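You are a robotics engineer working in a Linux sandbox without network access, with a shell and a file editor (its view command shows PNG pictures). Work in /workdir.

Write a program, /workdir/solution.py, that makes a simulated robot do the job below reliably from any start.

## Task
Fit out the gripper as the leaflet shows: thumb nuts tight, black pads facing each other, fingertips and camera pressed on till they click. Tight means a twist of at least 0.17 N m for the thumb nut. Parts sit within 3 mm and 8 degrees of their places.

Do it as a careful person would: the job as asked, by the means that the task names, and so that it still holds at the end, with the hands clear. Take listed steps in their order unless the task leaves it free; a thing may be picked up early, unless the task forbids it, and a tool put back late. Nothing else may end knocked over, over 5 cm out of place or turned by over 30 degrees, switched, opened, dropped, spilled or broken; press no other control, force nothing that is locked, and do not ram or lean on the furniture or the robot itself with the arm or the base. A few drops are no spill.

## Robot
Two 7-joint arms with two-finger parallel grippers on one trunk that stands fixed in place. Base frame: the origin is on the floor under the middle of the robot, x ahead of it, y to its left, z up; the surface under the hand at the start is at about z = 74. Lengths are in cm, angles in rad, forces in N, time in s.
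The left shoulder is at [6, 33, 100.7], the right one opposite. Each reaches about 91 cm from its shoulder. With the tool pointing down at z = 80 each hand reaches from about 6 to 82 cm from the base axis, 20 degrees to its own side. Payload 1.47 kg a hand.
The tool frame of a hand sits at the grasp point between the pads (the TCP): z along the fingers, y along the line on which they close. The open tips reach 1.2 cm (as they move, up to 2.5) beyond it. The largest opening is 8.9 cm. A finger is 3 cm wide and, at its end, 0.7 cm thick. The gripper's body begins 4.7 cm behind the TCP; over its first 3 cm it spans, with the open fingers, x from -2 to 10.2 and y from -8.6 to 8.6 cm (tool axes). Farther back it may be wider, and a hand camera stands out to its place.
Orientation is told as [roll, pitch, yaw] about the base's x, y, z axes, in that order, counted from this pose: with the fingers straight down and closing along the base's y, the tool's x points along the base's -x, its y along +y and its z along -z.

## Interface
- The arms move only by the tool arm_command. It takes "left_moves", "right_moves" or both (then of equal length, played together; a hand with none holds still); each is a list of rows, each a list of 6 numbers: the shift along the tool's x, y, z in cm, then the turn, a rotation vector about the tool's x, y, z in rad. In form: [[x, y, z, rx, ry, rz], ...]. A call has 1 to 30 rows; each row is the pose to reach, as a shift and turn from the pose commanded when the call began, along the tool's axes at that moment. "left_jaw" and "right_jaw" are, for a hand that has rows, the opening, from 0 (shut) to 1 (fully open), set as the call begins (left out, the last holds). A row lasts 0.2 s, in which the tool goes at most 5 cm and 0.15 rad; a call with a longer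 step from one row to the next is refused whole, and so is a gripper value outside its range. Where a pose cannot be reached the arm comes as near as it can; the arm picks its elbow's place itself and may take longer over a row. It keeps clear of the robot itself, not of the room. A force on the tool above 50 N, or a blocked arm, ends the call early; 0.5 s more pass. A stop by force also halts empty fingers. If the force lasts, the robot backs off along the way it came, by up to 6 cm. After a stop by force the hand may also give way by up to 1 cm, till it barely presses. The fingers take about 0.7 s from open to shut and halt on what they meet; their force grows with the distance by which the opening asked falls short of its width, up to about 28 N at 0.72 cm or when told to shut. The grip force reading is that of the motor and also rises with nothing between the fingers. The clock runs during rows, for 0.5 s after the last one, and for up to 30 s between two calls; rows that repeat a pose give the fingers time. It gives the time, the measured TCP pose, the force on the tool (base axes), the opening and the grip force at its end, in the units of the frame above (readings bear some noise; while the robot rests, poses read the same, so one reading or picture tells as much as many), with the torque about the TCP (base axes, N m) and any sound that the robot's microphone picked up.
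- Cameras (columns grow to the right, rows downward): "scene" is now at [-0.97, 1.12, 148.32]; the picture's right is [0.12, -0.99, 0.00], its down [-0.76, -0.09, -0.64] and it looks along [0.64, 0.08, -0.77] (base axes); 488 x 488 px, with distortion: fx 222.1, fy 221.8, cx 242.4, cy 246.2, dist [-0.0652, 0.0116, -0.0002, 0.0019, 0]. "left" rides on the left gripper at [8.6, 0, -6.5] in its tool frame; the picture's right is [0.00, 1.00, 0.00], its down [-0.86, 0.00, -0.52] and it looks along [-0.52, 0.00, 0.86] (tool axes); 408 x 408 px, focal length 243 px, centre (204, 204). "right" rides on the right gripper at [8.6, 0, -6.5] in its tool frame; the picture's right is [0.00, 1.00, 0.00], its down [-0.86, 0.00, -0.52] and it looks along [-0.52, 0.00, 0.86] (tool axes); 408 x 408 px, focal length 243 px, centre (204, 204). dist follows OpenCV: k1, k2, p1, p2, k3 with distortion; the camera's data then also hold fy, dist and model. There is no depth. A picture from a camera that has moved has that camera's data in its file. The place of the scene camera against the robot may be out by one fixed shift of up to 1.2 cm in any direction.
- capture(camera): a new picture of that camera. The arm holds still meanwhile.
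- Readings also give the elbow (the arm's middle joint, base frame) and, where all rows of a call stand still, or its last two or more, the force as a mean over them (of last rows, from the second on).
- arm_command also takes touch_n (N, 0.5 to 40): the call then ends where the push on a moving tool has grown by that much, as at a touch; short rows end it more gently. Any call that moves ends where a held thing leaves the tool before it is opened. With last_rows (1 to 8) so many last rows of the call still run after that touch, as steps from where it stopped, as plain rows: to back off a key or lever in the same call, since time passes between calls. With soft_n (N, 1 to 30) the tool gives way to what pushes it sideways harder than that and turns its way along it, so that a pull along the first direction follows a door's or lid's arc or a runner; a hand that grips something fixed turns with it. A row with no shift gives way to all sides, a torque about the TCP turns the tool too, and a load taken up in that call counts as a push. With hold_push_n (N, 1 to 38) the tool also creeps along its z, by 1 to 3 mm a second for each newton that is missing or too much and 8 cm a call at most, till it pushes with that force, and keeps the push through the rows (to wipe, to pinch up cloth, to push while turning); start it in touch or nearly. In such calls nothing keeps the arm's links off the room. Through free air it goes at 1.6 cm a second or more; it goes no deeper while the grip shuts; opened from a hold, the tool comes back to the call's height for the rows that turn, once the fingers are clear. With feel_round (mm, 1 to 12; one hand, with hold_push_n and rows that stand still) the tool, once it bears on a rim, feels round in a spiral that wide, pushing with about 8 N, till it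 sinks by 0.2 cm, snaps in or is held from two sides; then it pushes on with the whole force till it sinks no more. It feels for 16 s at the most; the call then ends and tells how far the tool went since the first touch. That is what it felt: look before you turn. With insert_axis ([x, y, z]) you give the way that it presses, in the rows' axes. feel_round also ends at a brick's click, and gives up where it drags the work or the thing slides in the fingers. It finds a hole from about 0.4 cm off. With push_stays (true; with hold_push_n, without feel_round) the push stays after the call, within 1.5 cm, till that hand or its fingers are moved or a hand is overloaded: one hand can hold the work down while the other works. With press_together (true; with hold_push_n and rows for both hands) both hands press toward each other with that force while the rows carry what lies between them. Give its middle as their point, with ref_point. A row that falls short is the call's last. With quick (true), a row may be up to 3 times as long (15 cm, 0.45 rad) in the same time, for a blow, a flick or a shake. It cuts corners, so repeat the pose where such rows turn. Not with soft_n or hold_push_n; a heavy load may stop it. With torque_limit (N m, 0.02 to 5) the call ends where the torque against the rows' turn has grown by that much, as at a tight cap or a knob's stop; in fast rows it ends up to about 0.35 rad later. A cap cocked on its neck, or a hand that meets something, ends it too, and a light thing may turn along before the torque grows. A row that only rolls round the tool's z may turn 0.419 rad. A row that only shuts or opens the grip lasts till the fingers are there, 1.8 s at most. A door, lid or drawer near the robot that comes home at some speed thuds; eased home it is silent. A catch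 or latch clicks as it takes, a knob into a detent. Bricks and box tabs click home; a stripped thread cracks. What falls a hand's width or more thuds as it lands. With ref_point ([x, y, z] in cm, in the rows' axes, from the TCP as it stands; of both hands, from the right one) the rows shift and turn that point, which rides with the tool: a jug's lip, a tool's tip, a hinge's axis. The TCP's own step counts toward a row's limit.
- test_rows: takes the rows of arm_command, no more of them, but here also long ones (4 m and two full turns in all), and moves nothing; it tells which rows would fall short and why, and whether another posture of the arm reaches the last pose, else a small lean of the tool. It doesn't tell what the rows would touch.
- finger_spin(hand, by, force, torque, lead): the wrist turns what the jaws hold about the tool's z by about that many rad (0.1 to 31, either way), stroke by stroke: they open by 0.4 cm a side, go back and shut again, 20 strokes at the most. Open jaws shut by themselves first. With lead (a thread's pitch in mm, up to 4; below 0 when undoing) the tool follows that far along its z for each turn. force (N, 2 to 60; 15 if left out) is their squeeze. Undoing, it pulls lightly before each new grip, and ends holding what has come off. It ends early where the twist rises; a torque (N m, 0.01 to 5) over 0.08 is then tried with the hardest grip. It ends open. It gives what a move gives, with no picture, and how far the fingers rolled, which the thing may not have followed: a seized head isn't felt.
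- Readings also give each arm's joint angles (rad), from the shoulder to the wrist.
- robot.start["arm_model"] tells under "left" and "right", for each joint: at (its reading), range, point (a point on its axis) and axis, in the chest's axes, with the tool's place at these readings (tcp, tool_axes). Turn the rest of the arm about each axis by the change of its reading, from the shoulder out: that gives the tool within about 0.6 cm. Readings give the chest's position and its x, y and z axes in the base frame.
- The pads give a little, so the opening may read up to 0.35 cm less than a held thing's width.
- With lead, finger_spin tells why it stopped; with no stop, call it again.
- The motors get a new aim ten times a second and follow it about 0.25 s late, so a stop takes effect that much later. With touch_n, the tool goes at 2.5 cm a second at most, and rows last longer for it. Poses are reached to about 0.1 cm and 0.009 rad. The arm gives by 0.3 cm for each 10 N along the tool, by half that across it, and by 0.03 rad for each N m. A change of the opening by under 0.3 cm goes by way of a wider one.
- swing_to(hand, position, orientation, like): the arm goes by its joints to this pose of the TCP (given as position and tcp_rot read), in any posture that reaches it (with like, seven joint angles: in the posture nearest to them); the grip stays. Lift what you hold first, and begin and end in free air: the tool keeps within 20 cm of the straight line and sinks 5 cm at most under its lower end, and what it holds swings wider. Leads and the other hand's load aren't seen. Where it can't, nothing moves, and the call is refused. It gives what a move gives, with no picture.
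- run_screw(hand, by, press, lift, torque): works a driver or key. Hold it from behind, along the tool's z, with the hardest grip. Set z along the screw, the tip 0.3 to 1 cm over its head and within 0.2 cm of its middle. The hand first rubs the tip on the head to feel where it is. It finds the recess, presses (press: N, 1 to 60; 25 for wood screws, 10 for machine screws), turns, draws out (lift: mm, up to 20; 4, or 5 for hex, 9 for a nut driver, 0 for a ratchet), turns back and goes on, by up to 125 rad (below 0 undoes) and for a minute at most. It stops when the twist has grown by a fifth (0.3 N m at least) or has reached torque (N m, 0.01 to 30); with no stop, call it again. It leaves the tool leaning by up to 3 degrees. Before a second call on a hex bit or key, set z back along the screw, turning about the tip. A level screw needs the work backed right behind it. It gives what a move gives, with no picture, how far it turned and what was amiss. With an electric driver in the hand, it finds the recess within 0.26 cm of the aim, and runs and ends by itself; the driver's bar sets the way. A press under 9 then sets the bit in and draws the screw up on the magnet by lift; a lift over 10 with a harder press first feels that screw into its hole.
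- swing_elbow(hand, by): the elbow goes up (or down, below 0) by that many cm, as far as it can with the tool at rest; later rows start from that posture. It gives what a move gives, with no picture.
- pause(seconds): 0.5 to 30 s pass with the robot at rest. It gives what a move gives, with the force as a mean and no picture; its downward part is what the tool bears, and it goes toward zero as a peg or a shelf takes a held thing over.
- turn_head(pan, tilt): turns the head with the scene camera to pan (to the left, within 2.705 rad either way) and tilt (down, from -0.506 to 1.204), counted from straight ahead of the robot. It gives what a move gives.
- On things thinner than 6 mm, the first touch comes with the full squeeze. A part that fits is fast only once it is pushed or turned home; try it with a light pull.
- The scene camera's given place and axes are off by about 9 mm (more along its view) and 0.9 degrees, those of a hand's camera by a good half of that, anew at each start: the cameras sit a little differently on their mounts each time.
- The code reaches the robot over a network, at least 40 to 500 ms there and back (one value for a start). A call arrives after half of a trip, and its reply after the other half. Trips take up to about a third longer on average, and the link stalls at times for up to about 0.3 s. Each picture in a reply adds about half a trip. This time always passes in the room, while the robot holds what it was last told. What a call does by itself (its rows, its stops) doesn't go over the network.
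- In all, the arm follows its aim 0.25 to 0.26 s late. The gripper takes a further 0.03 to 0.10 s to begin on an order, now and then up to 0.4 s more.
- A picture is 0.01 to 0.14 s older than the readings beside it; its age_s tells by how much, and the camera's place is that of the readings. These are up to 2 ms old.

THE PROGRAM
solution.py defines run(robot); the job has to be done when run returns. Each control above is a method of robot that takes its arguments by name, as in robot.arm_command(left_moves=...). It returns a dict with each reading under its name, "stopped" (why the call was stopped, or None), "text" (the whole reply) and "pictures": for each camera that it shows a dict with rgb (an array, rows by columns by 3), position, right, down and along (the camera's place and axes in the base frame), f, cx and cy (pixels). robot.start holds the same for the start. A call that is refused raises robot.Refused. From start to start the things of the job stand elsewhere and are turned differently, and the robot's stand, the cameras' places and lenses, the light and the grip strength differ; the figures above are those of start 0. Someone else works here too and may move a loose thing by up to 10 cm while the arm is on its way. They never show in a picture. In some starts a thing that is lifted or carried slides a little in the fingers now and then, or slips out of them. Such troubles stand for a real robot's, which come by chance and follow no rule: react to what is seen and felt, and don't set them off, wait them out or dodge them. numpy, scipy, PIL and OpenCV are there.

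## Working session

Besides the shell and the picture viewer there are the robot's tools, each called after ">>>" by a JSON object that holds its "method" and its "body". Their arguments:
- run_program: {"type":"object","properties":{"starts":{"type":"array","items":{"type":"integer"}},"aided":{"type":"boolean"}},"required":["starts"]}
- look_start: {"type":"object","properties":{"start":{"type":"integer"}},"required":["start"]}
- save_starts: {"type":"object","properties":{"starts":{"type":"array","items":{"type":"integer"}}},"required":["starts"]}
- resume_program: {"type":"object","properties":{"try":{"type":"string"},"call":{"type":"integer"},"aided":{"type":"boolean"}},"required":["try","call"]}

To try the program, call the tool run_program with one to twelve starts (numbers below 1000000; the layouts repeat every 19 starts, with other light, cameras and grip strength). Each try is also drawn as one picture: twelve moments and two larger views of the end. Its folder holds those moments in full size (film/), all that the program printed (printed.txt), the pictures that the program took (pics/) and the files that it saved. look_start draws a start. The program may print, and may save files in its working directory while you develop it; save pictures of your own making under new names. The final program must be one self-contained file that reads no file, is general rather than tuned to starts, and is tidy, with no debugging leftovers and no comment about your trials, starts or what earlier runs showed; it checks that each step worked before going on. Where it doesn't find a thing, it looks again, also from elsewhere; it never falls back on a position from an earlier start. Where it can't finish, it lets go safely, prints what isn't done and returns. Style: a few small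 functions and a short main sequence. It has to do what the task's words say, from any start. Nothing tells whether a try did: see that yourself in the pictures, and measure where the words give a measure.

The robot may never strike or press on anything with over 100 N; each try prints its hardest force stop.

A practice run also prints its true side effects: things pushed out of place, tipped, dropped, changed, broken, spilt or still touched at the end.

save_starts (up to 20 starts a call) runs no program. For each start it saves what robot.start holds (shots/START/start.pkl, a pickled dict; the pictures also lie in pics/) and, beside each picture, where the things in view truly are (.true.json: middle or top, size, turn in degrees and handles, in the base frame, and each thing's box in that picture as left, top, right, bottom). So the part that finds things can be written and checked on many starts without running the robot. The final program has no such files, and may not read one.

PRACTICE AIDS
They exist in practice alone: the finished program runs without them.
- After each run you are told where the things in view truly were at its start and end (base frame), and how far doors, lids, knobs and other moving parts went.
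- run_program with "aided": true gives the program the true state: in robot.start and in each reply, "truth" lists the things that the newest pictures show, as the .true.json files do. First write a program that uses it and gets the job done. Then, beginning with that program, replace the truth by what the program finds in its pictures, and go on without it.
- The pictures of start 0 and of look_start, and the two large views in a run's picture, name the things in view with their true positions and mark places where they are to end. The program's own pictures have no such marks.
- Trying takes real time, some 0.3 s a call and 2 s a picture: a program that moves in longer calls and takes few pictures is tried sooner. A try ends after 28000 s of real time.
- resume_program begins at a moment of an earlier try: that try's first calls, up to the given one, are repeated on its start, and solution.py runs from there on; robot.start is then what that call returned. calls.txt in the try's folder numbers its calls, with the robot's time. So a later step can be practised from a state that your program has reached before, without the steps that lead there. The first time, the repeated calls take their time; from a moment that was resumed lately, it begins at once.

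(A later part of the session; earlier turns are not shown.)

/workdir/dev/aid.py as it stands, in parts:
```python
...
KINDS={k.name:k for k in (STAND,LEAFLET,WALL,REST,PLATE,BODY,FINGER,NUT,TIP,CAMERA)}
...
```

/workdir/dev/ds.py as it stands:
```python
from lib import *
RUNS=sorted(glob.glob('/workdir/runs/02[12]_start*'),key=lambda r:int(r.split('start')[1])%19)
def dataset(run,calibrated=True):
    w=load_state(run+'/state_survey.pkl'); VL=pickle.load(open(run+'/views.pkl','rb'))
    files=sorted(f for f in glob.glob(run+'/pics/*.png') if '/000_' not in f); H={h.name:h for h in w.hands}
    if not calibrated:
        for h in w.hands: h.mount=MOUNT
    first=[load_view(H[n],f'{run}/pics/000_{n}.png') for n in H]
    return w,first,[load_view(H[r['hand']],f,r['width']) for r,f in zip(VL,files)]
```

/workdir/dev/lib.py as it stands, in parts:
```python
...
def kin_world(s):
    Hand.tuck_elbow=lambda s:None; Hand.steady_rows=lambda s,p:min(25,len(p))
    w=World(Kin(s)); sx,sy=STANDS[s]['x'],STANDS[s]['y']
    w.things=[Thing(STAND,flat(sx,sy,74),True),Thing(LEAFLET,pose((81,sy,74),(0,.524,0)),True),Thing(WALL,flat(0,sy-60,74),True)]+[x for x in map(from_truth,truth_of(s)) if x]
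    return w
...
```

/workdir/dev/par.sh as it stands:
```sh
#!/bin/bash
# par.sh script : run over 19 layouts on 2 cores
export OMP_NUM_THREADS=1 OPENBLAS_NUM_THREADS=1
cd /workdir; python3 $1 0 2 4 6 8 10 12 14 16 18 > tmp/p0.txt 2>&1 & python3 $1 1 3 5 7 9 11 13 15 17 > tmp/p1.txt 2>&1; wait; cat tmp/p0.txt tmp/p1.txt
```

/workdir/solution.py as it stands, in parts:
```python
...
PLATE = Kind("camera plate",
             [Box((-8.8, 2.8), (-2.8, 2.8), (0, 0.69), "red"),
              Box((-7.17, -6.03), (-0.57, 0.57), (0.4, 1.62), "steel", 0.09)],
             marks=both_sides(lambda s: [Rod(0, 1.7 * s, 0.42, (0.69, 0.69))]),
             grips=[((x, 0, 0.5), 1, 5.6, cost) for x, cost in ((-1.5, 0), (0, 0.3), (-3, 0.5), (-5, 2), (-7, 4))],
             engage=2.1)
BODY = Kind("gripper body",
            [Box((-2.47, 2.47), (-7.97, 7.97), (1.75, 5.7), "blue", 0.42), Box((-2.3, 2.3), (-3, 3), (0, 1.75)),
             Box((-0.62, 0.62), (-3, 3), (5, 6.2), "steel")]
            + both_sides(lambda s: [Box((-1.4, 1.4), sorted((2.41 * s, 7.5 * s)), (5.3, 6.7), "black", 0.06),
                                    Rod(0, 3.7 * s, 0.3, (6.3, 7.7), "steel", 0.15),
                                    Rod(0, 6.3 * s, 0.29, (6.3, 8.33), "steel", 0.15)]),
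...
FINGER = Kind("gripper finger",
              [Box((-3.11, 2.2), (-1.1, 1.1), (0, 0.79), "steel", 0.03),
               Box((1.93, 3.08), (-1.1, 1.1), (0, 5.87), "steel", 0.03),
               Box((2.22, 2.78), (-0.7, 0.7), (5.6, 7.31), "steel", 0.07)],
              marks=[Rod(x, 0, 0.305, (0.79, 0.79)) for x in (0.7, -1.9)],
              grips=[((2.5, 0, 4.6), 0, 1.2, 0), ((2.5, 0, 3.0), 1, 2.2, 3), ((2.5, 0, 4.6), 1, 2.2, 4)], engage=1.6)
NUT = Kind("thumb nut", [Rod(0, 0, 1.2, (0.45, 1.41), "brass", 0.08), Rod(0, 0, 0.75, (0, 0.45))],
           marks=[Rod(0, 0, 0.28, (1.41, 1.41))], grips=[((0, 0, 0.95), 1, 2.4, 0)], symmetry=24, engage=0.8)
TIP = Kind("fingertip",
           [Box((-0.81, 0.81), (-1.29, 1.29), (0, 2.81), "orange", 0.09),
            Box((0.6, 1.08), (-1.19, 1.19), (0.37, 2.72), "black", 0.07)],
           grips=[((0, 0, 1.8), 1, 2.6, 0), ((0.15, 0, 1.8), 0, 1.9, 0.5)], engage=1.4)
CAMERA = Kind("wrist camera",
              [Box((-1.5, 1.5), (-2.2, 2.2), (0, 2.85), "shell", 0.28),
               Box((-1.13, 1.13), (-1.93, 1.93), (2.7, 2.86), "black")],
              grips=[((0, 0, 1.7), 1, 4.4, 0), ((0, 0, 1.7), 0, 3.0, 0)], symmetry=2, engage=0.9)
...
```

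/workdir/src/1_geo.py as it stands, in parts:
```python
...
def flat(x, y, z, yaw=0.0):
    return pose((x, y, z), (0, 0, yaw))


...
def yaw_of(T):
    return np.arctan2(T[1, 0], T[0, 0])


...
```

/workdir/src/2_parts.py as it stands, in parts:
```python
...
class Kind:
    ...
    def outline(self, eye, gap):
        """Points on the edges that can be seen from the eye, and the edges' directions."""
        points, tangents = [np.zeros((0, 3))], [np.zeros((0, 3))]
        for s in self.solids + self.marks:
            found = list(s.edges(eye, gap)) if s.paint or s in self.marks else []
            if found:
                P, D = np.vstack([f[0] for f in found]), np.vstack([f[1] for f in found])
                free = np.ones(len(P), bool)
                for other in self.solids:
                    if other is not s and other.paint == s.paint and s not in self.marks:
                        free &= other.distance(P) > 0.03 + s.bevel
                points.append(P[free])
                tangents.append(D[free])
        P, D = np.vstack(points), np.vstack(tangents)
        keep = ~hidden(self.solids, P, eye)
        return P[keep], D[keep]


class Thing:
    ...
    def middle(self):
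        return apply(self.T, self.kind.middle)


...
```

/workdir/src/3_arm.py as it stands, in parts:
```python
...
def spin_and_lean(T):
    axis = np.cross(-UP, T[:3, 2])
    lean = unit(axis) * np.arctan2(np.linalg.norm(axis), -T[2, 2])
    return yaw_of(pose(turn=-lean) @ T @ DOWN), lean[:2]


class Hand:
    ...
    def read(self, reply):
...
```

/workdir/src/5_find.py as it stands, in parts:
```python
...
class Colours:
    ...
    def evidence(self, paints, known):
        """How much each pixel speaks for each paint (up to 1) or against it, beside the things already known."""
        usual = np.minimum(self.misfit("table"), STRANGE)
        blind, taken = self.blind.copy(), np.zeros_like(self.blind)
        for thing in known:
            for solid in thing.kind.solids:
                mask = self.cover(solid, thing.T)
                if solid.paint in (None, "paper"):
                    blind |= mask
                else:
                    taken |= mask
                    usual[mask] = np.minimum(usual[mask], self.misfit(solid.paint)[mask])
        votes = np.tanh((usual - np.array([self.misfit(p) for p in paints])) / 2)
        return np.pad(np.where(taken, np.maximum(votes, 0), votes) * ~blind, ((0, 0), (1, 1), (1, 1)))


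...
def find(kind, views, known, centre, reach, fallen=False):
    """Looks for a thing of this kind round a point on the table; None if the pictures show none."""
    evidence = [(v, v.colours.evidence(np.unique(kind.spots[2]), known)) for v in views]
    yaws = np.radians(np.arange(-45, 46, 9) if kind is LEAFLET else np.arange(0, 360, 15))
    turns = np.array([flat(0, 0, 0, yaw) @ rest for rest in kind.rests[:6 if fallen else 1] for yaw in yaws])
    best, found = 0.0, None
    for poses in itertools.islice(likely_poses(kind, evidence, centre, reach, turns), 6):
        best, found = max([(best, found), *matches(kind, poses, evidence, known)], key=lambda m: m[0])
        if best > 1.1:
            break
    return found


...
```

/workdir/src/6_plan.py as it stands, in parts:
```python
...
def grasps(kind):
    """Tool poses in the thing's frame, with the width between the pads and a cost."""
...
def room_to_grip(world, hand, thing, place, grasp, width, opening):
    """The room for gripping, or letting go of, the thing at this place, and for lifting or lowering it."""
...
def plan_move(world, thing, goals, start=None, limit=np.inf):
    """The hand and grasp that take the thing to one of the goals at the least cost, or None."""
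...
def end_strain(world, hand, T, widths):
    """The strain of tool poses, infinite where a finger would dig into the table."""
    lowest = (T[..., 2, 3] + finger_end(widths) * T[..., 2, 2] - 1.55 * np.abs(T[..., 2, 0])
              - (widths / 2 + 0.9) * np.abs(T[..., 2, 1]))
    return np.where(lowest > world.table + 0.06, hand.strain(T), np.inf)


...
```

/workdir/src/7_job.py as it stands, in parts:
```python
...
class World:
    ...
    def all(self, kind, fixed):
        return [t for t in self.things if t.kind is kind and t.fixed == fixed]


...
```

```bash
cd /workdir; python3 - <<'EOF'
s=open('src/5_find.py').read()
s=s.replace('''        return np.pad(np.where(taken, np.maximum(votes, 0), votes) * ~blind, ((0, 0), (1, 1), (1, 1)))''',
'''        votes[paints == "steel"] = np.maximum(votes[paints == "steel"], -0.5)
        votes = np.where(taken, np.maximum(votes, -0.25), votes) * ~blind
        return np.pad(votes, ((0, 0), (1, 1), (1, 1)))''')
s=s.replace("    return found\n","    if found:\n        found.merit = best\n    return found\n")
open('src/5_find.py','w').write(s)
EOF
dev/par.sh dev/t8.py
```

```text
0 26 stan 0.61/0.76 leaf 0.74/0.44 w-60/-61 | stan 0.33/0.93 cal 0.87 0.03 plat 0.92/0.90* !!0.3,8
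2 26 stan 0.67/0.62 leaf 0.82/0.44 w-54/-56 | stan 0.37/0.75 cal 0.84 0.00 nut 0.76/0.52
4 30 stan 0.54/0.71 leaf 0.83/0.39 w-58/-61 | stan 0.28/0.88 cal 0.82 0.01 rest 0.80/0.44 fing 0.78/0.49
6 28 stan 0.57/0.81 leaf 0.65/0.47 w-61/-61 | stan 0.42/0.96 cal 0.84 0.00 leaf 0.61/0.55 plat 0.74/0.91* !!0.3,4 fing 0.68/0.31
8 21 stan 0.67/0.78 leaf 0.86/0.34 w-48/-58 | stan 0.47/0.96 cal 0.84 0.01 leaf 0.57/0.61 fing 0.79/0.69* !!0.1,4 fing 0.68/0.55
10 28 stan 0.65/0.74 leaf 0.78/0.46 w-59/-59 | stan 0.35/0.95 cal 0.81 0.03 fing 0.62/0.67
12 27 stan 0.67/0.74 leaf 0.90/0.43 w-59/-60 | stan 0.38/0.94 cal 0.88 0.01
14 27 stan 0.44/0.72 leaf 0.60/0.39 w-58/-58 | stan 0.26/0.91 cal 0.86 0.01 leaf 0.70/0.63 plat 0.83/0.85* !!0.1,7 fing 0.75/0.54
16 23 stan 0.58/0.81 leaf 0.94/0.51 w-60/-59 | stan 0.36/0.93 cal 0.86 0.01
18 30 stan 0.62/0.73 leaf 0.90/0.37 w-60/-63 | stan 0.25/0.85 cal 0.90 0.01 leaf 0.56/0.64 fing 0.33/0.73 !!16.7,111
1 27 stan 0.86/0.80 leaf 0.78/0.43 w-60/-61 | stan 0.33/0.93 cal 0.84 0.02 leaf 0.60/0.63 fing 0.76/0.53
3 28 stan 0.57/0.80 leaf 0.90/0.35 w-55/-59 | stan 0.28/0.85 cal 0.82 0.01 leaf 0.54/0.63 fing 0.55/0.49
5 26 stan 0.66/0.79 leaf 0.90/0.43 w-61/-61 | stan 0.32/0.91 cal 0.86 0.00 leaf 0.67/0.65
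7 29 stan 0.64/0.78 leaf 0.85/0.44 w-60/-61 | stan 0.24/0.87 cal 0.82 0.02 fing 0.67/0.53
9 29 stan 0.57/0.78 leaf 0.66/0.38 w-46/-55 | stan 0.36/0.93 cal 0.84 0.00 leaf 0.67/0.55 rest 0.75/0.46 fing 0.64/0.67
11 30 stan 0.72/0.69 leaf 0.66/0.42 w-59/-60 | stan 0.40/0.87 cal 0.79 0.00 leaf 0.74/0.58 fing 0.69/0.58
13 33 stan 0.44/0.79 leaf 0.77/0.49 !!2.6,2 w-58/-63 | stan 0.25/0.92 cal 0.82 0.01 fing 0.63/0.53
15 27 stan 0.62/0.77 leaf 0.66/0.47 w-59/-59 | stan 0.37/0.90 cal 0.83 0.05 leaf 0.63/0.66 plat 0.85/0.78* !!0.3,6
17 24 stan 0.57/0.77 leaf 0.27/0.33 !!10.0,19 w-59/-59 | stan 0.34/0.91 cal 0.81 0.01 leaf 0.71/0.60 fing 0.61/0.73
```

```bash
cd /workdir; cat > dev/t6.py <<'EOF'
from lib import *
def goals_for(S):
    B=S@flat(0,0,4.7); F=[B@flat(0,4.4*s,6.7,-s*np.pi/2) for s in(1,-1)]
    return [(PLATE,[S@flat(0,0,4)]),(BODY,B@BODY.twins)]+[(FINGER,[f]) for f in F]+[(NUT,B@flat(0,6.3*s,7.5)@NUT.twins) for s in(1,-1)]+[(TIP,[f@flat(2.5,0,5.9)]) for f in F]+[(CAMERA,S@flat(-6.6,0,4.7)@CAMERA.twins)]
def real_world(s):
    w=kin_world(s); f=[Thing(KINDS[n],T) for n,T in pickle.load(open(f'/workdir/tmp/found{s}.pkl','rb'))]
    if s==18: f=[t for t in f if t.kind is not FINGER]+[t for t in w.things if t.kind is FINGER]
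    w.things=f+[w.things[2]]
    for t in w.things: t.fixed=not t.kind.grips
    return w
if __name__=='__main__':
  for s in map(int,sys.argv[1:]):
    w=real_world(s); S=w.things[0].T; out=[]; t0=time.time()
    for kind,goals in goals_for(S):
        ps=[(plan_move(w,t,goals),t) for t in w.all(kind,False)]
        if not ps: out.append('-'); continue
        p,t=min(ps,key=lambda p:p[0].cost if p[0] else 99)
        if p: out.append(f"{kind.name.split()[-1][:3]} {p.hand.name[0]}{p.cost:.0f}({np.degrees(np.linalg.norm(spin_and_lean(p.start@p.grasp)[1])):.0f})"); w.busy=p.hand
        else: out.append(kind.name.split()[-1][:3]+' NONE%s'%t.middle[:2].round())
        t.T=goals[0]; t.fixed=True
    print(s,' '.join(out),round(time.time()-t0),flush=True)
EOF
dev/par.sh dev/t6.py
```

```text
0 pla l12(24) bod l1(0) fin r14(30) fin r5(20) nut l2(0) nut r4(10) fin l2(0) fin l1(0) cam l5(10) 12
2 pla l14(24) bod l5(20) fin l3(10) fin r10(20) nut l4(10) nut r6(20) fin l5(10) fin r12(20) cam r5(10) 9
4 pla l3(0) bod l1(0) fin l8(10) fin r6(20) nut l2(0) nut NONE[73. 21.] fin l1(0) fin l8(20) cam r5(10) 32
6 pla l4(9) bod l1(0) fin l0(0) fin l2(0) nut l6(20) nut r10(30) fin l6(10) fin r9(20) cam r5(10) 16
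8 pla l5(10) bod l9(30) fin r8(20) fin r5(20) nut l4(10) nut r6(20) fin r8(21) fin r8(20) cam r7(10) 21
10 pla l4(11) bod l1(0) fin r3(10) fin r3(10) nut l2(0) nut r2(0) fin l3(10) fin r5(10) cam r5(10) 10
12 pla l3(0) bod l1(0) fin r5(20) fin r6(10) nut r10(40) nut r3(10) fin l2(0) fin l3(10) cam r5(10) 15
14 pla l4(4) bod NONE[81. 25.] fin r7(30) fin l6(20) nut l3(10) nut r6(20) fin l5(10) fin NONE[79. -4.] cam r6(10) 10
16 pla l7(0) bod l2(0) fin r4(10) fin r3(10) nut l6(20) nut r2(0) fin l4(10) fin l6(10) cam l5(10) 18
18 pla l3(5) bod l2(0) fin r4(10) fin NONE[ 94. -23.] nut l5(10) nut r5(10) fin l4(10) fin l5(20) cam l18(60) 19
1 pla l4(10) bod l2(0) fin r7(30) fin l4(10) nut l1(0) nut r4(10) fin l2(0) fin l8(10) cam l5(10) 11
3 pla r5(0) bod l2(0) fin r5(20) fin r4(10) nut l2(0) nut l6(10) fin r7(20) fin NONE[77.  6.] cam r6(10) 9
5 pla l6(0) bod l1(0) fin l2(10) fin l4(0) nut l4(10) nut r4(10) fin l2(0) fin l0(0) cam NONE[74.  6.] 13
7 pla l4(11) bod l1(0) fin l1(0) fin l8(0) nut l1(0) nut r5(10) fin l2(0) fin NONE[75. 15.] cam r7(10) 13
9 pla l3(1) bod l3(10) fin r6(10) fin r4(10) nut l3(0) nut r5(10) fin l4(10) fin NONE[74.  4.] cam l5(10) 24
11 pla l7(13) bod l1(0) fin l2(0) fin r6(20) nut l2(0) nut l1(0) fin r8(30) fin NONE[74. 15.] cam r6(10) 18
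13 pla l3(0) bod l0(0) fin l0(0) fin l1(0) nut l1(0) nut l3(10) fin l2(0) fin NONE[ 74. -23.] cam r7(10) 5
15 pla l5(10) bod l1(0) fin r7(30) fin r6(20) nut l5(10) nut l5(10) fin l2(0) fin l6(10) cam r5(10) 24
17 pla l4(10) bod l1(0) fin l0(0) fin l4(10) nut l1(0) nut r4(10) fin l4(10) fin NONE[ 80. -18.] cam r5(10) 4
```

```bash
cd /workdir; cat > dev/t10.py <<'EOF'
from t6 import *
def picks(w,t):
    G,widths,costs=grasps(t.kind); out=[]
    for h in w.hands:
        st=end_strain(w,h,(t.T@t.kind.twins)[:,None]@G,widths); ok=[]
        idx=np.argwhere(np.isfinite(st)); idx=idx[np.random.default_rng(0).permutation(len(idx))[:500]]
        for k,i in idx:
            P=t.T@t.kind.twins[k]
            if room_to_grip(w,h,t,P,G[i],widths[i],widths[i]+.9)>.1: ok.append((round(float(st[k,i]+costs[i]),1),int(np.degrees(np.linalg.norm(spin_and_lean(P@G[i])[1]))),float(widths[i])))
        out.append((h.name[0],len(idx),len(ok),min(ok) if ok else None))
    return out
for s,kind,xy in [(4,NUT,(73,21)),(14,BODY,(81,25)),(14,TIP,(79,-4)),(18,FINGER,(94,-23)),(3,TIP,(77,6)),(5,CAMERA,(74,6)),(7,TIP,(75,15)),(9,TIP,(74,4)),(11,TIP,(74,15)),(13,TIP,(74,-23)),(17,TIP,(80,-18))]:
    w=real_world(s); t=min(w.all(kind,False),key=lambda t:np.linalg.norm(t.middle[:2]-xy)); print(s,kind.name,xy,int(np.degrees(yaw_of(t.T))),'early',picks(w,t),end=' ')
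    for k,goals in goals_for(w.things[0].T):
        o=[x for x in w.all(k,False) if x is not t]
        if not o: break
        o[0].T=goals[0]; o[0].fixed=True
    print('late',picks(w,t),flush=True)
EOF
python3 dev/t10.py
```

```text
4 thumb nut (73, 21) 96 early [('l', 500, 70, (1.1, 0, 2.4)), ('r', 32, 0, None)] late [('l', 500, 0, None), ('r', 32, 0, None)]
14 gripper body (81, 25) -10 early [('l', 0, 0, None), ('r', 0, 0, None)] late [('l', 0, 0, None), ('r', 0, 0, None)]
14 fingertip (79, -4) -156 early [('l', 72, 5, (7.3, 40, 1.9)), ('r', 20, 5, (4.3, 30, 2.6))] late [('l', 72, 0, None), ('r', 20, 0, None)]
18 gripper finger (94, -23) -160 early [('l', 0, 0, None), ('r', 82, 45, (9.9, 49, 2.2))] late [('l', 0, 0, None), ('r', 82, 45, (9.9, 49, 2.2))]
3 fingertip (77, 6) -15 early [('l', 20, 20, (1.9, 20, 2.6)), ('r', 86, 17, (8.0, 50, 1.9))] late [('l', 20, 0, None), ('r', 86, 0, None)]
5 wrist camera (74, 6) -23 early [('l', 48, 24, (2.6, 10, 4.4)), ('r', 212, 8, (5.6, 29, 3.0))] late [('l', 48, 0, None), ('r', 212, 0, None)]
7 fingertip (75, 15) 173 early [('l', 126, 22, (1.2, 10, 2.6)), ('r', 18, 0, None)] late [('l', 126, 0, None), ('r', 18, 0, None)]
9 fingertip (74, 4) -56 early [('l', 184, 27, (3.7, 20, 2.6)), ('r', 18, 7, (3.8, 20, 1.9))] late [('l', 184, 0, None), ('r', 18, 0, None)]
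11 fingertip (74, 15) 132 early [('l', 248, 59, (2.3, 9, 2.6)), ('r', 12, 2, (8.8, 30, 1.9))] late [('l', 248, 0, None), ('r', 12, 0, None)]
13 fingertip (74, -23) -142 early [('l', 0, 0, None), ('r', 266, 180, (1.3, 0, 2.6))] late [('l', 0, 0, None), ('r', 266, 180, (1.3, 0, 2.6))]
17 fingertip (80, -18) -78 early [('l', 0, 0, None), ('r', 26, 26, (2.4, 19, 1.9))] late [('l', 0, 0, None), ('r', 26, 26, (2.4, 19, 1.9))]
```

```bash
cd /workdir; ls; wc -l src/*.py dev/*.py; cat src/1_geo.py src/2_parts.py
```

```text
dev
pics
runs
shots
solution.py
src
start0
tmp
   178 src/1_geo.py
   118 src/2_parts.py
   176 src/3_arm.py
   130 src/4_vision.py
   183 src/5_find.py
   139 src/6_plan.py
   103 src/7_job.py
    58 dev/aid.py
    30 dev/base.py
    15 dev/build.py
     8 dev/crop.py
     9 dev/ds.py
    23 dev/e1.py
    32 dev/e2.py
    17 dev/e3.py
    15 dev/e4.py
    20 dev/e5.py
    26 dev/e6.py
    33 dev/e7.py
    27 dev/e8.py
    14 dev/e9.py
     8 dev/ev.py
    13 dev/ev2.py
    14 dev/f1.py
    32 dev/f2.py
    45 dev/f3.py
    14 dev/f4.py
    20 dev/f5.py
    12 dev/f6.py
    14 dev/fv.py
   161 dev/geo.py
    57 dev/hand0.py
     6 dev/lf.py
    54 dev/lib.py
    11 dev/mont.py
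    34 dev/mot.py
    79 dev/off.py
    52 dev/shape.py
    17 dev/t1.py
    18 dev/t10.py
     6 dev/t2.py
    24 dev/t3.py
     8 dev/t4.py
     8 dev/t5.py
    21 dev/t6.py
     7 dev/t7.py
    22 dev/t8.py
    10 dev/t9.py
    22 dev/tri.py
  2143 total
"""Fits out the gripper on its stand: plate, body, fingers, thumb nuts, fingertips and wrist camera.

Things are found by matching their shapes to the pictures of the hand cameras. Lengths are in cm.
"""
import collections
import functools
import itertools

import cv2
import numpy as np
from scipy.spatial.transform import Rotation

UP = np.array([0.0, 0.0, 1.0])


class Trouble(Exception):
    """A step did not work."""


# ---------------------------------------------------------------- geometry

def pose(p=(0, 0, 0), turn=(0, 0, 0)):
    """4x4 pose from a position and a rotation vector."""
    T = np.eye(4)
    T[:3, :3] = cv2.Rodrigues(np.asarray(turn, float))[0]
    T[:3, 3] = p
    return T


def flat(x, y, z, yaw=0.0):
    return pose((x, y, z), (0, 0, yaw))


def inv(T):
    return np.linalg.inv(T)


def apply(T, points):
    return np.asarray(points) @ np.swapaxes(T[..., :3, :3], -1, -2) + (T[:3, 3] if T.ndim == 2 else T[:, None, :3, 3])


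def raised(T, height):
    return pose(UP * height) @ T


def nudged(T, step):
    """The pose shifted and turned about its own origin, along the base's axes."""
    return pose(T[:3, 3] + step[:3], step[3:]) @ pose(-T[:3, 3]) @ T


def turn_of(T):
    return Rotation.from_matrix(T[:3, :3]).as_rotvec()


def yaw_of(T):
    return np.arctan2(T[1, 0], T[0, 0])


def apart(A, B):
    """Distance and angle between two poses."""
    return np.linalg.norm(A[:3, 3] - B[:3, 3]), np.linalg.norm(turn_of(A @ inv(B)))


def wrap(angle):
    return (angle + np.pi) % (2 * np.pi) - np.pi


def unit(v):
    return v / (np.linalg.norm(v, axis=-1, keepdims=True) + 1e-12)


def grid(*axes):
    return np.stack(np.meshgrid(*axes, indexing="ij"), -1).reshape(-1, len(axes))


def spaced(lo, hi, gap):
    return np.linspace(lo, hi, int(np.ceil((hi - lo) / gap)) + 1)


class Box:
    def __init__(self, x, y, z, paint=None, bevel=0.0):
        self.lo, self.hi = np.array([x, y, z], float).T
        self.paint, self.bevel = paint, bevel

    def distance(self, P):
        q = np.maximum(self.lo - P, P - self.hi)
        return np.linalg.norm(np.maximum(q, 0), axis=-1) + np.minimum(q.max(-1), 0)

    def hides(self, P, eye, shrink):
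        ray = eye - P + 1e-9
        a, b = (self.lo + shrink - P) / ray, (self.hi - shrink - P) / ray
        near, far = np.minimum(a, b).max(-1), np.maximum(a, b).min(-1)
        return (near < far) & (far > 0) & (near < 1) & (self.hi - self.lo > 2 * shrink).all()

    def skin(self, gap):
        P = grid(*[spaced(a, b, gap) for a, b in zip(self.lo, self.hi)])
        return P[self.distance(P) > -1e-6]

    def edges(self, eye, gap):
        r = self.bevel
        for k in range(3):
            i, j = (k + 1) % 3, (k + 2) % 3
            n = int((self.hi[k] - self.lo[k] - 2 * r) / gap + 0.37)
            for si, sj in itertools.product((-1, 1), repeat=2):
                corner = np.zeros(3)
                corner[i] = self.hi[i] if si > 0 else self.lo[i]
                corner[j] = self.hi[j] if sj > 0 else self.lo[j]
                facing = int(si * (eye[i] - corner[i]) > 0) + int(sj * (eye[j] - corner[j]) > 0)
                if n < 1 or facing == 0 or (facing == 2 and r > 0.15):
                    continue
                out, side = np.zeros((2, 3))
                out[[i, j]] = si, sj
                side[[i, j]] = (si, sj) if facing == 2 else (corner[j] - eye[j], eye[i] - corner[i])
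                P = np.tile(corner + r * (unit(side) * np.sign(side @ out) - out), (n, 1))
                P[:, k] = self.lo[k] + r + (np.arange(n) + 0.5) / n * (self.hi[k] - self.lo[k] - 2 * r)
                yield P, np.tile(np.eye(3)[k], (n, 1))


class Rod:
    """Upright cylinder; with no height it is a ring on a face."""

    def __init__(self, x, y, r, z, paint=None, bevel=0.0):
        self.lo, self.hi = np.array([x - r, y - r, z[0]], float), np.array([x + r, y + r, z[1]], float)
        self.xy, self.r, self.paint, self.bevel = np.array([x, y], float), r, paint, bevel

    def distance(self, P):
        q = np.stack([np.linalg.norm(P[..., :2] - self.xy, axis=-1) - self.r,
                      np.maximum(self.lo[2] - P[..., 2], P[..., 2] - self.hi[2])], -1)
        return np.linalg.norm(np.maximum(q, 0), axis=-1) + np.minimum(q.max(-1), 0)

    def hides(self, P, eye, shrink):
        ray = eye - P + 1e-9
        a, b = (self.lo[2] + shrink - P[:, 2]) / ray[:, 2], (self.hi[2] - shrink - P[:, 2]) / ray[:, 2]
        near, far = np.maximum(np.minimum(a, b), 0), np.minimum(np.maximum(a, b), 1)
        off = P[:, :2] - self.xy
        t = np.clip(-(off * ray[:, :2]).sum(1) / (ray[:, :2] ** 2).sum(1), near, far)
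        miss = np.linalg.norm(off + t[:, None] * ray[:, :2], axis=1)
        return (near < far) & (miss < self.r - shrink) & (self.hi[2] - self.lo[2] > 2 * shrink)

    def skin(self, gap):
        r, a, z = grid(spaced(0, self.r, gap)[1:], spaced(0, 2 * np.pi, min(1.6, gap / self.r))[1:],
                       spaced(self.lo[2], self.hi[2], gap)).T
        P = np.c_[self.xy[0] + r * np.cos(a), self.xy[1] + r * np.sin(a), z]
        return P[self.distance(P) > -1e-6]

    def edges(self, eye, gap):
        n = max(6, int(2 * np.pi * self.r / gap))
        a = np.arange(n) * 2 * np.pi / n
        out = np.c_[np.cos(a), np.sin(a), np.zeros(n)]
        along = np.c_[-np.sin(a), np.cos(a), np.zeros(n)]
        height = self.hi[2] - self.lo[2]
        for z, up in [(self.hi[2], 1), (self.lo[2], -1)][:2 if height else 1]:
            P = np.r_[self.xy, z] + self.r * out
            if self.bevel:
                both = out + UP * up
                side = unit(np.cross(along, eye - P))
                side *= np.sign((side * both).sum(1))[:, None]
                crease = (((eye - P) * out).sum(1) > 0) & (up * (eye[2] - z) > 0)
                side[crease] = unit(both[crease])
                P += self.bevel * (side - both)
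            yield P, along
        n = int((height - 2 * self.bevel) / gap + 0.37)
        away = eye[:2] - self.xy
        if n > 0 and np.linalg.norm(away) > self.r:
            for sign in (-1, 1):
                a = np.arctan2(away[1], away[0]) + sign * np.arccos(self.r / np.linalg.norm(away))
                P = np.tile(np.r_[self.xy + self.r * np.array([np.cos(a), np.sin(a)]), 0], (n, 1))
                P[:, 2] = self.lo[2] + self.bevel + (np.arange(n) + 0.5) / n * (height - 2 * self.bevel)
                yield P, np.tile(UP, (n, 1))


def hidden(solids, P, eye, margin=None):
    out = np.zeros(len(P), bool)
    for s in solids:
        out |= s.hides(P, eye, 0.02 + 0.45 * s.bevel if margin is None else -margin)
    return out


# ---------------------------------------------------------------- the things of the job

ANY_FACE = np.pi / 2 * np.array([(0, 0, 0), (1, 0, 0), (-1, 0, 0), (0, 1, 0), (0, -1, 0), (2, 0, 0)])


class Kind:
    """The shape of a thing, standing upright on z = 0, and how it is held and fitted.

    grips: (middle, axis along which the jaws close, width, cost); symmetry: equal looks per full turn;
    engage: how far it sinks over its pins; rests: the turns in which it can lie, the usual one first.
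    """

    def __init__(self, name, solids, marks=(), grips=(), symmetry=1, engage=0.0, rests=ANY_FACE):
        self.name, self.solids, self.marks, self.grips, self.engage = name, solids, list(marks), grips, engage
        self.twins = np.array([flat(0, 0, 0, 2 * np.pi * k / symmetry) for k in range(symmetry)])
        lo, hi = np.min([s.lo for s in solids], 0), np.max([s.hi for s in solids], 0)
        self.bounds = Box(*zip(lo, hi))
        self.middle, self.radius = (lo + hi) / 2, np.linalg.norm(hi - lo) / 2
        self.skin = np.vstack([s.skin(max(0.7, self.radius / 8)) for s in solids])
        self.rests = [self.resting(turn) for turn in rests]

    def resting(self, turn):
        """The thing turned like this, with its middle over the origin and its lowest point at z = 0."""
        T = pose(turn=turn)
        return pose(-np.r_[apply(T, self.middle)[:2], apply(T, self.skin)[:, 2].min()]) @ T

    def turned(self, poses, T):
        """The angles between these poses and T, leaving out turns that change nothing."""
        traces = np.einsum("...ij,kij->...k", poses[..., :3, :3], (T @ self.twins)[:, :3, :3])
        return np.arccos(np.clip((traces.max(-1) - 1) / 2, -1, 1))

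    def distance(self, P):
        return np.min([s.distance(P) for s in self.solids], 0)

    def spots(self):
        """Points spread evenly over the painted faces, the faces' normals and their paints."""
        P = np.random.default_rng(0).uniform(self.bounds.lo - 0.1, self.bounds.hi + 0.1, (200000, 3))
        P = P[np.abs(self.distance(P) - 0.05) < 0.05]
        paints = np.array([s.paint or "" for s in self.solids])[np.argmin([s.distance(P) for s in self.solids], 0)]
        P, paints = P[paints != ""][:400], paints[paints != ""][:400]
        normals = unit(np.stack([self.distance(P + d) - self.distance(P - d) for d in 0.001 * np.eye(3)], 1))
        return P - 0.07 * normals, normals, paints

    def outline(self, eye, gap):
        """Points on the edges that can be seen from the eye, and the edges' directions."""
        points, tangents = [np.zeros((0, 3))], [np.zeros((0, 3))]
        for s in self.solids + self.marks:
            found = list(s.edges(eye, gap)) if s.paint or s in self.marks else []
            if found:
                P, D = np.vstack([f[0] for f in found]), np.vstack([f[1] for f in found])
                free = np.ones(len(P), bool)
                for other in self.solids:
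                    if other is not s and other.paint == s.paint and s not in self.marks:
                        free &= other.distance(P) > 0.03 + s.bevel
                points.append(P[free])
                tangents.append(D[free])
        P, D = np.vstack(points), np.vstack(tangents)
        keep = ~hidden(self.solids, P, eye)
        return P[keep], D[keep]


class Thing:
    def __init__(self, kind, T, fixed=False):
        self.kind, self.T, self.fixed = kind, T, fixed

    @property
    def middle(self):
        return apply(self.T, self.kind.middle)


def both_sides(make):
    return [solid for s in (-1, 1) for solid in make(s)]


STAND = Kind("stand",
             [Box((-9.49, 4.98), (-8.99, 8.99), (0, 0.92), "slate"), Rod(0, 0, 3.6, (0.9, 1.58), "steel"),
              Rod(0, 0, 2.4, (1.58, 3)), Rod(0, 0, 3.16, (3, 4), "steel", 0.1),
              Rod(-6.6, 0, 0.9, (0.9, 4), "steel", 0.1)]
             + both_sides(lambda s: [Rod(0, 1.7 * s, 0.39, (3.7, 6.1), "steel", 0.2)]))
LEAFLET = Kind("leaflet", [Box((0, 0.1), (-21, 21), (0, 30.3), "paper"), Box((0.1, 0.4), (-21, 21), (0, 30.3)),
                           Box((0.3, 7), (-20.5, 20.5), (6, 30)), Box((7, 16), (-20.5, 20.5), (10, 20))],
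               rests=[(0, 0.524, 0)])
WALL = Kind("wall", [Box((-150, 150), (-20, 0), (-80, 120))])
REST = Kind("plate rest",
            [Box((-2.9, 2.9), (-0.8, 0.8), (0, 0.6), "wood")]
            + both_sides(lambda s: [Box(sorted((2.9 * s, 4.1 * s)), (-4, 4), (0, 1.4), "wood")]), symmetry=2)
PLATE = Kind("camera plate",
             [Box((-8.8, 2.8), (-2.8, 2.8), (0, 0.69), "red"),
              Box((-7.17, -6.03), (-0.57, 0.57), (0.4, 1.62), "steel", 0.09)],
             marks=both_sides(lambda s: [Rod(0, 1.7 * s, 0.42, (0.69, 0.69))]),
             grips=[((x, 0, 0.5), 1, 5.6, cost) for x, cost in ((-1.5, 0), (0, 0.3), (-3, 0.5), (-5, 2), (-7, 4))],
             engage=2.1)
BODY = Kind("gripper body",
            [Box((-2.47, 2.47), (-7.97, 7.97), (1.75, 5.7), "blue", 0.42), Box((-2.3, 2.3), (-3, 3), (0, 1.75)),
             Box((-0.62, 0.62), (-3, 3), (5, 6.2), "steel")]
            + both_sides(lambda s: [Box((-1.4, 1.4), sorted((2.41 * s, 7.5 * s)), (5.3, 6.7), "black", 0.06),
                                    Rod(0, 3.7 * s, 0.3, (6.3, 7.7), "steel", 0.15),
                                    Rod(0, 6.3 * s, 0.29, (6.3, 8.33), "steel", 0.15)]),
            grips=[((0, 0, 4.2), 0, 5.0, 0)], symmetry=2, engage=1.4)
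FINGER = Kind("gripper finger",
              [Box((-3.11, 2.2), (-1.1, 1.1), (0, 0.79), "steel", 0.03),
               Box((1.93, 3.08), (-1.1, 1.1), (0, 5.87), "steel", 0.03),
               Box((2.22, 2.78), (-0.7, 0.7), (5.6, 7.31), "steel", 0.07)],
              marks=[Rod(x, 0, 0.305, (0.79, 0.79)) for x in (0.7, -1.9)],
              grips=[((2.5, 0, 4.6), 0, 1.2, 0), ((2.5, 0, 3.0), 1, 2.2, 3), ((2.5, 0, 4.6), 1, 2.2, 4)], engage=1.6)
NUT = Kind("thumb nut", [Rod(0, 0, 1.2, (0.45, 1.41), "brass", 0.08), Rod(0, 0, 0.75, (0, 0.45))],
           marks=[Rod(0, 0, 0.28, (1.41, 1.41))], grips=[((0, 0, 0.95), 1, 2.4, 0)], symmetry=24, engage=0.8)
TIP = Kind("fingertip",
           [Box((-0.81, 0.81), (-1.29, 1.29), (0, 2.81), "orange", 0.09),
            Box((0.6, 1.08), (-1.19, 1.19), (0.37, 2.72), "black", 0.07)],
           grips=[((0, 0, 1.8), 1, 2.6, 0), ((0.15, 0, 1.8), 0, 1.9, 0.5)], engage=1.4)
CAMERA = Kind("wrist camera",
              [Box((-1.5, 1.5), (-2.2, 2.2), (0, 2.85), "shell", 0.28),
               Box((-1.13, 1.13), (-1.93, 1.93), (2.7, 2.86), "black")],
              grips=[((0, 0, 1.7), 1, 4.4, 0), ((0, 0, 1.7), 0, 3.0, 0)], symmetry=2, engage=0.9)
```

```bash
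cd /workdir; cat src/3_arm.py
```

```text
# ---------------------------------------------------------------- the arm and its hand

DOWN = np.diag([-1.0, 1.0, -1.0, 1.0])
OPEN = 8.89
UPPER_ARM, FOREARM, FOREARM_BEND = 29.77, 35.12, 0.2226
WRIST_OFFSET, WRIST_LENGTH, ROLL_LIMIT = 7.6, 24.7, 2.8
ELBOW_IN = {"left": 0.0, "right": 5.5}  # the right elbow is kept in from the wall
MOUNT = np.array([[0, -0.8567, -0.5158, 8.6], [1, 0, 0, 0], [0, -0.5158, 0.8567, -6.5], [0, 0, 0, 1]])
PALM = [Box((-2.2, 2.4), (-5.1, 5.1), (-9, -4.7)), Box((-3.6, 3.6), (-5, 5), (-15.5, -9)),
        Box((-5.8, -3), (-1.8, 1.8), (-12.3, -8.2)), Box((7.6, 11.3), (-1.5, 1.5), (-10.2, -6.4)),
        Box((3, 8), (-0.7, 0.7), (-13, -8.7)), Rod(0, 0, 5.4, (-19, -15.5)), Rod(0, 0, 4, (-30, -19))]
PALM_SKIN = np.vstack([s.skin(gap) for s, gap in zip(PALM, (1.3, 1.9, 1.3, 1.3, 1.7, 2.7, 4))])


def finger_end(width):
    """How far the fingers reach beyond the TCP at this opening."""
    return 5.5 * np.sqrt(1 - ((width / 2 - 0.9) / 5.5) ** 2) - 2.99


def jaw_solids(width):
    end, w = finger_end(width), width / 2
    steps = [(0.85, 0, 2), (1.3, 2, 4), (2.6, 4, 5), (3.6, 5, 8)]
    return both_sides(lambda s: [Box((-1.6, 1.6), sorted((s * w, s * (w + t))), (end - b, end - a))
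                                 for t, a, b in steps]) + [Box((-2, 2.5), (-8.6, 8.6), (-14, -4.7))]


def hand_skin(width):
    """Points on the hand, in the tool frame, and the berth that each of them needs."""
    back = np.array([0, 0.5, 1, 1.5, 2, 2.6, 3.2, 3.9, 4.6, 5.4, 6.2, 7.2])
    thick = np.interp(back, [0, 4, 6.2, 7.2], [0.72, 2.0, 3.3, 5.1])
    P = np.array([(x, s * min(width / 2 + k * t, 8.6), finger_end(width) - d) for d, t in zip(back, thick)
                  for x in np.linspace(-1.55, 1.55, 6 if d < 2 else 4) for k in (0, 1) for s in (-1, 1)])
    berth = np.r_[0.06 + 0.05 * (finger_end(width) - P[:, 2]), np.interp(-PALM_SKIN[:, 2], [5, 30], [0.7, 2])]
    return np.vstack([P, PALM_SKIN]), berth


def tool_pose(p, spin, lean=(0, 0)):
    """Tool pointing down, spun about the vertical, then leant by a level rotation vector."""
    return pose(p, (*lean, 0)) @ pose(turn=(0, 0, spin)) @ DOWN


def spin_and_lean(T):
    axis = np.cross(-UP, T[:3, 2])
    lean = unit(axis) * np.arctan2(np.linalg.norm(axis), -T[2, 2])
    return yaw_of(pose(turn=-lean) @ T @ DOWN), lean[:2]


class Hand:
    """One arm: its readings, its kinematics and the calls that move it."""

    def __init__(self, robot, name):
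        self.robot, self.name, self.model = robot, name, robot.start["arm_model"][name]
        self.side = 1 if name == "left" else -1
        self.shoulder, self.home = np.array([6, 33 * self.side, 100.7]), (35, 33 * self.side, 102)
        self.mount, self.offsets = MOUNT, []
        self.held = self.hold = self.table_tint = None
        self.read(robot.start)
        self.aim = self.at

    def read(self, reply):
        self.reply = reply
        turn = Rotation.from_euler("xyz", reply[self.name + "_tcp_rot"]).as_rotvec()
        self.at = pose(reply[self.name + "_position"], turn) @ DOWN
        self.width = reply[self.name + "_gripper_width"]
        self.force = np.array(reply[self.name + "_force"])
        self.joints = np.array(reply[self.name + "_joint angles"])
        self.roll = self.side * self.joints[6]

    def posture(self, T):
        """For tool poses, with the elbow up: the reach to spare, the last joint's angle, the forearm's ends."""
        axis = T[..., :3, 2]
        root = T[..., :3, 3] - WRIST_LENGTH * axis - self.shoulder
        fore = unit(root * [1, 1, 0])
        for _ in range(4):
            out = unit(fore - (fore * axis).sum(-1, keepdims=True) * axis)
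            wrist = root - WRIST_OFFSET * out
            span = np.linalg.norm(wrist, axis=-1)
            bend = np.arccos(np.clip((span ** 2 + FOREARM ** 2 - UPPER_ARM ** 2) / (2 * span * FOREARM), -1, 1))
            rise = (np.arcsin(wrist[..., 2] / span) - bend + FOREARM_BEND)[..., None]
            fore = unit(wrist * [1, 1, 0]) * np.cos(rise) + np.sin(rise) * UP
        roll = np.arctan2((T[..., :3, 1] * out).sum(-1), (T[..., :3, 0] * out).sum(-1))
        flex = np.abs((fore * axis).sum(-1))
        spare = np.minimum(np.minimum(UPPER_ARM + FOREARM - span, span - 24), 40 * (0.93 - flex))
        wrist = wrist + self.shoulder
        return spare, roll, wrist, wrist - FOREARM * fore + 6.5 * unit(np.cross(fore, UP))

    def strain(self, T):
        """The cost of holding these poses; infinite where the arm cannot."""
        spare, roll = self.posture(T)[:2]
        lean = np.arccos(np.clip(-T[..., 2, 2], -1, 1))
        cost = 4 * lean + 1.5 * np.maximum(4 - spare, 0) + 2 * np.maximum(np.abs(roll) - 2, 0) + 0.2 * np.abs(roll)
        return np.where((spare > 0.8) & (np.abs(roll) < ROLL_LIMIT) & (lean < 1.3), cost, np.inf)

    def line(self, A, B, step=4.0, turn_step=0.125):
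        """Poses from A to B, spinning the way round that the last joint allows."""
        (spin_a, lean_a), (spin_b, lean_b) = spin_and_lean(A), spin_and_lean(B)
        roll = self.posture(B)[1] - (self.roll if A is self.aim else self.posture(A)[1])
        spin = roll + wrap(spin_b - spin_a - roll)
        turn = np.hypot(spin, np.linalg.norm(lean_b - lean_a))
        n = int(max(np.linalg.norm(B[:3, 3] - A[:3, 3]) / step, turn / turn_step)) + 1
        return [tool_pose(A[:3, 3] + t * (B[:3, 3] - A[:3, 3]), spin_a + t * spin, lean_a + t * (lean_b - lean_a))
                for t in np.arange(1, n + 1) / n]

    def send(self, poses, width=None, **options):
        """One call through these poses; tells whether it ran to its end."""
        steps = [inv(self.aim) @ T for T in poses]
        options[self.name + "_moves"] = [np.r_[S[:3, 3], turn_of(S)].tolist() for S in steps]
        if width is not None:
            options[self.name + "_jaw"] = float(np.clip(width / OPEN, 0, 1))
        self.read(self.robot.arm_command(**options))
        whole = not self.reply["stopped"] and "out of reach" not in self.reply["text"]
        off, turned = apart(self.at, poses[-1])
        astray = (off > 0.3 or turned > 0.02) and np.linalg.norm(self.force) < 2.5
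        self.aim = poses[-1] if whole and not astray else self.at
        return whole

    def go(self, T, step=4.0, **options):
        """Moves straight to the pose; tells whether it got there."""
        poses = self.line(self.aim, T, step)
        while poses:
            if self.steady_rows(poses) < min(len(poses), 6):
                self.tuck_elbow()
            n = max(3, self.steady_rows(poses))
            if not self.send(poses[:n], **options):
                return False
            poses = poses[n:]
        return True

    def links(self, joints):
        """For these joint angles: the tool's Jacobian, and how far the elbow is from its place, sideways."""
        T, points, axes = np.eye(4), [], []
        for point, axis, turn in zip(self.model["point"], self.model["axis"], joints - self.model["at"]):
            points.append(apply(T, point))
            axes.append(T[:3, :3] @ axis)
            T = T @ pose(point, np.multiply(axis, turn)) @ inv(pose(point))
        J = np.c_[np.cross(axes, apply(T, self.model["tcp"]) - np.array(points)), axes].T
        return J, (points[3] - points[0]) @ unit(np.cross(UP, points[5] - points[0])) - ELBOW_IN[self.name]

    def steady_rows(self, poses):
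        """Through how many of these poses the arm can go before its elbow has wandered too far."""
        joints, last = self.joints, self.aim
        for n, T in enumerate(poses[:25]):
            twist = np.r_[T[:3, 3] - last[:3, 3], turn_of(T @ inv(last))]
            joints, last = joints + np.linalg.pinv(self.links(joints)[0]) @ twist, T
            if abs(self.links(joints)[1]) > 4.5 and len(poses) > 2:
                return n
        return n + 1

    def tuck_elbow(self):
        """Swings the elbow back to its place, a little at a time so that the tool stays where it is."""
        for _ in range(4):
            joints = self.joints
            for _ in range(25):
                J, astray = self.links(joints)
                step = 0.02 * np.linalg.svd(J)[2][-1]
                after = joints - step * np.sign((self.links(joints + step)[1] - astray) * astray)
                if abs(astray) < 0.3 or abs(after[6]) > max(2.98, abs(joints[6])):
                    break
                joints = after
            if np.linalg.norm(joints - self.joints) < 0.19:
                return
            angles = Rotation.from_matrix((self.aim @ DOWN)[:3, :3]).as_euler("xyz")
            self.read(self.robot.swing_to(hand=self.name, position=self.aim[:3, 3].tolist(),
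                                          orientation=angles.tolist(), like=joints.tolist()))

    def jaws(self, width):
        self.send([self.aim], width)

    def capture(self):
        """Takes a picture at rest."""
        self.send([self.aim])
        view = View(self, self.robot.capture(camera=self.name)["pictures"][self.name])
        self.offsets.append(self.at[:3, 3] - (view.given @ inv(MOUNT))[:3, 3])
        return view
```

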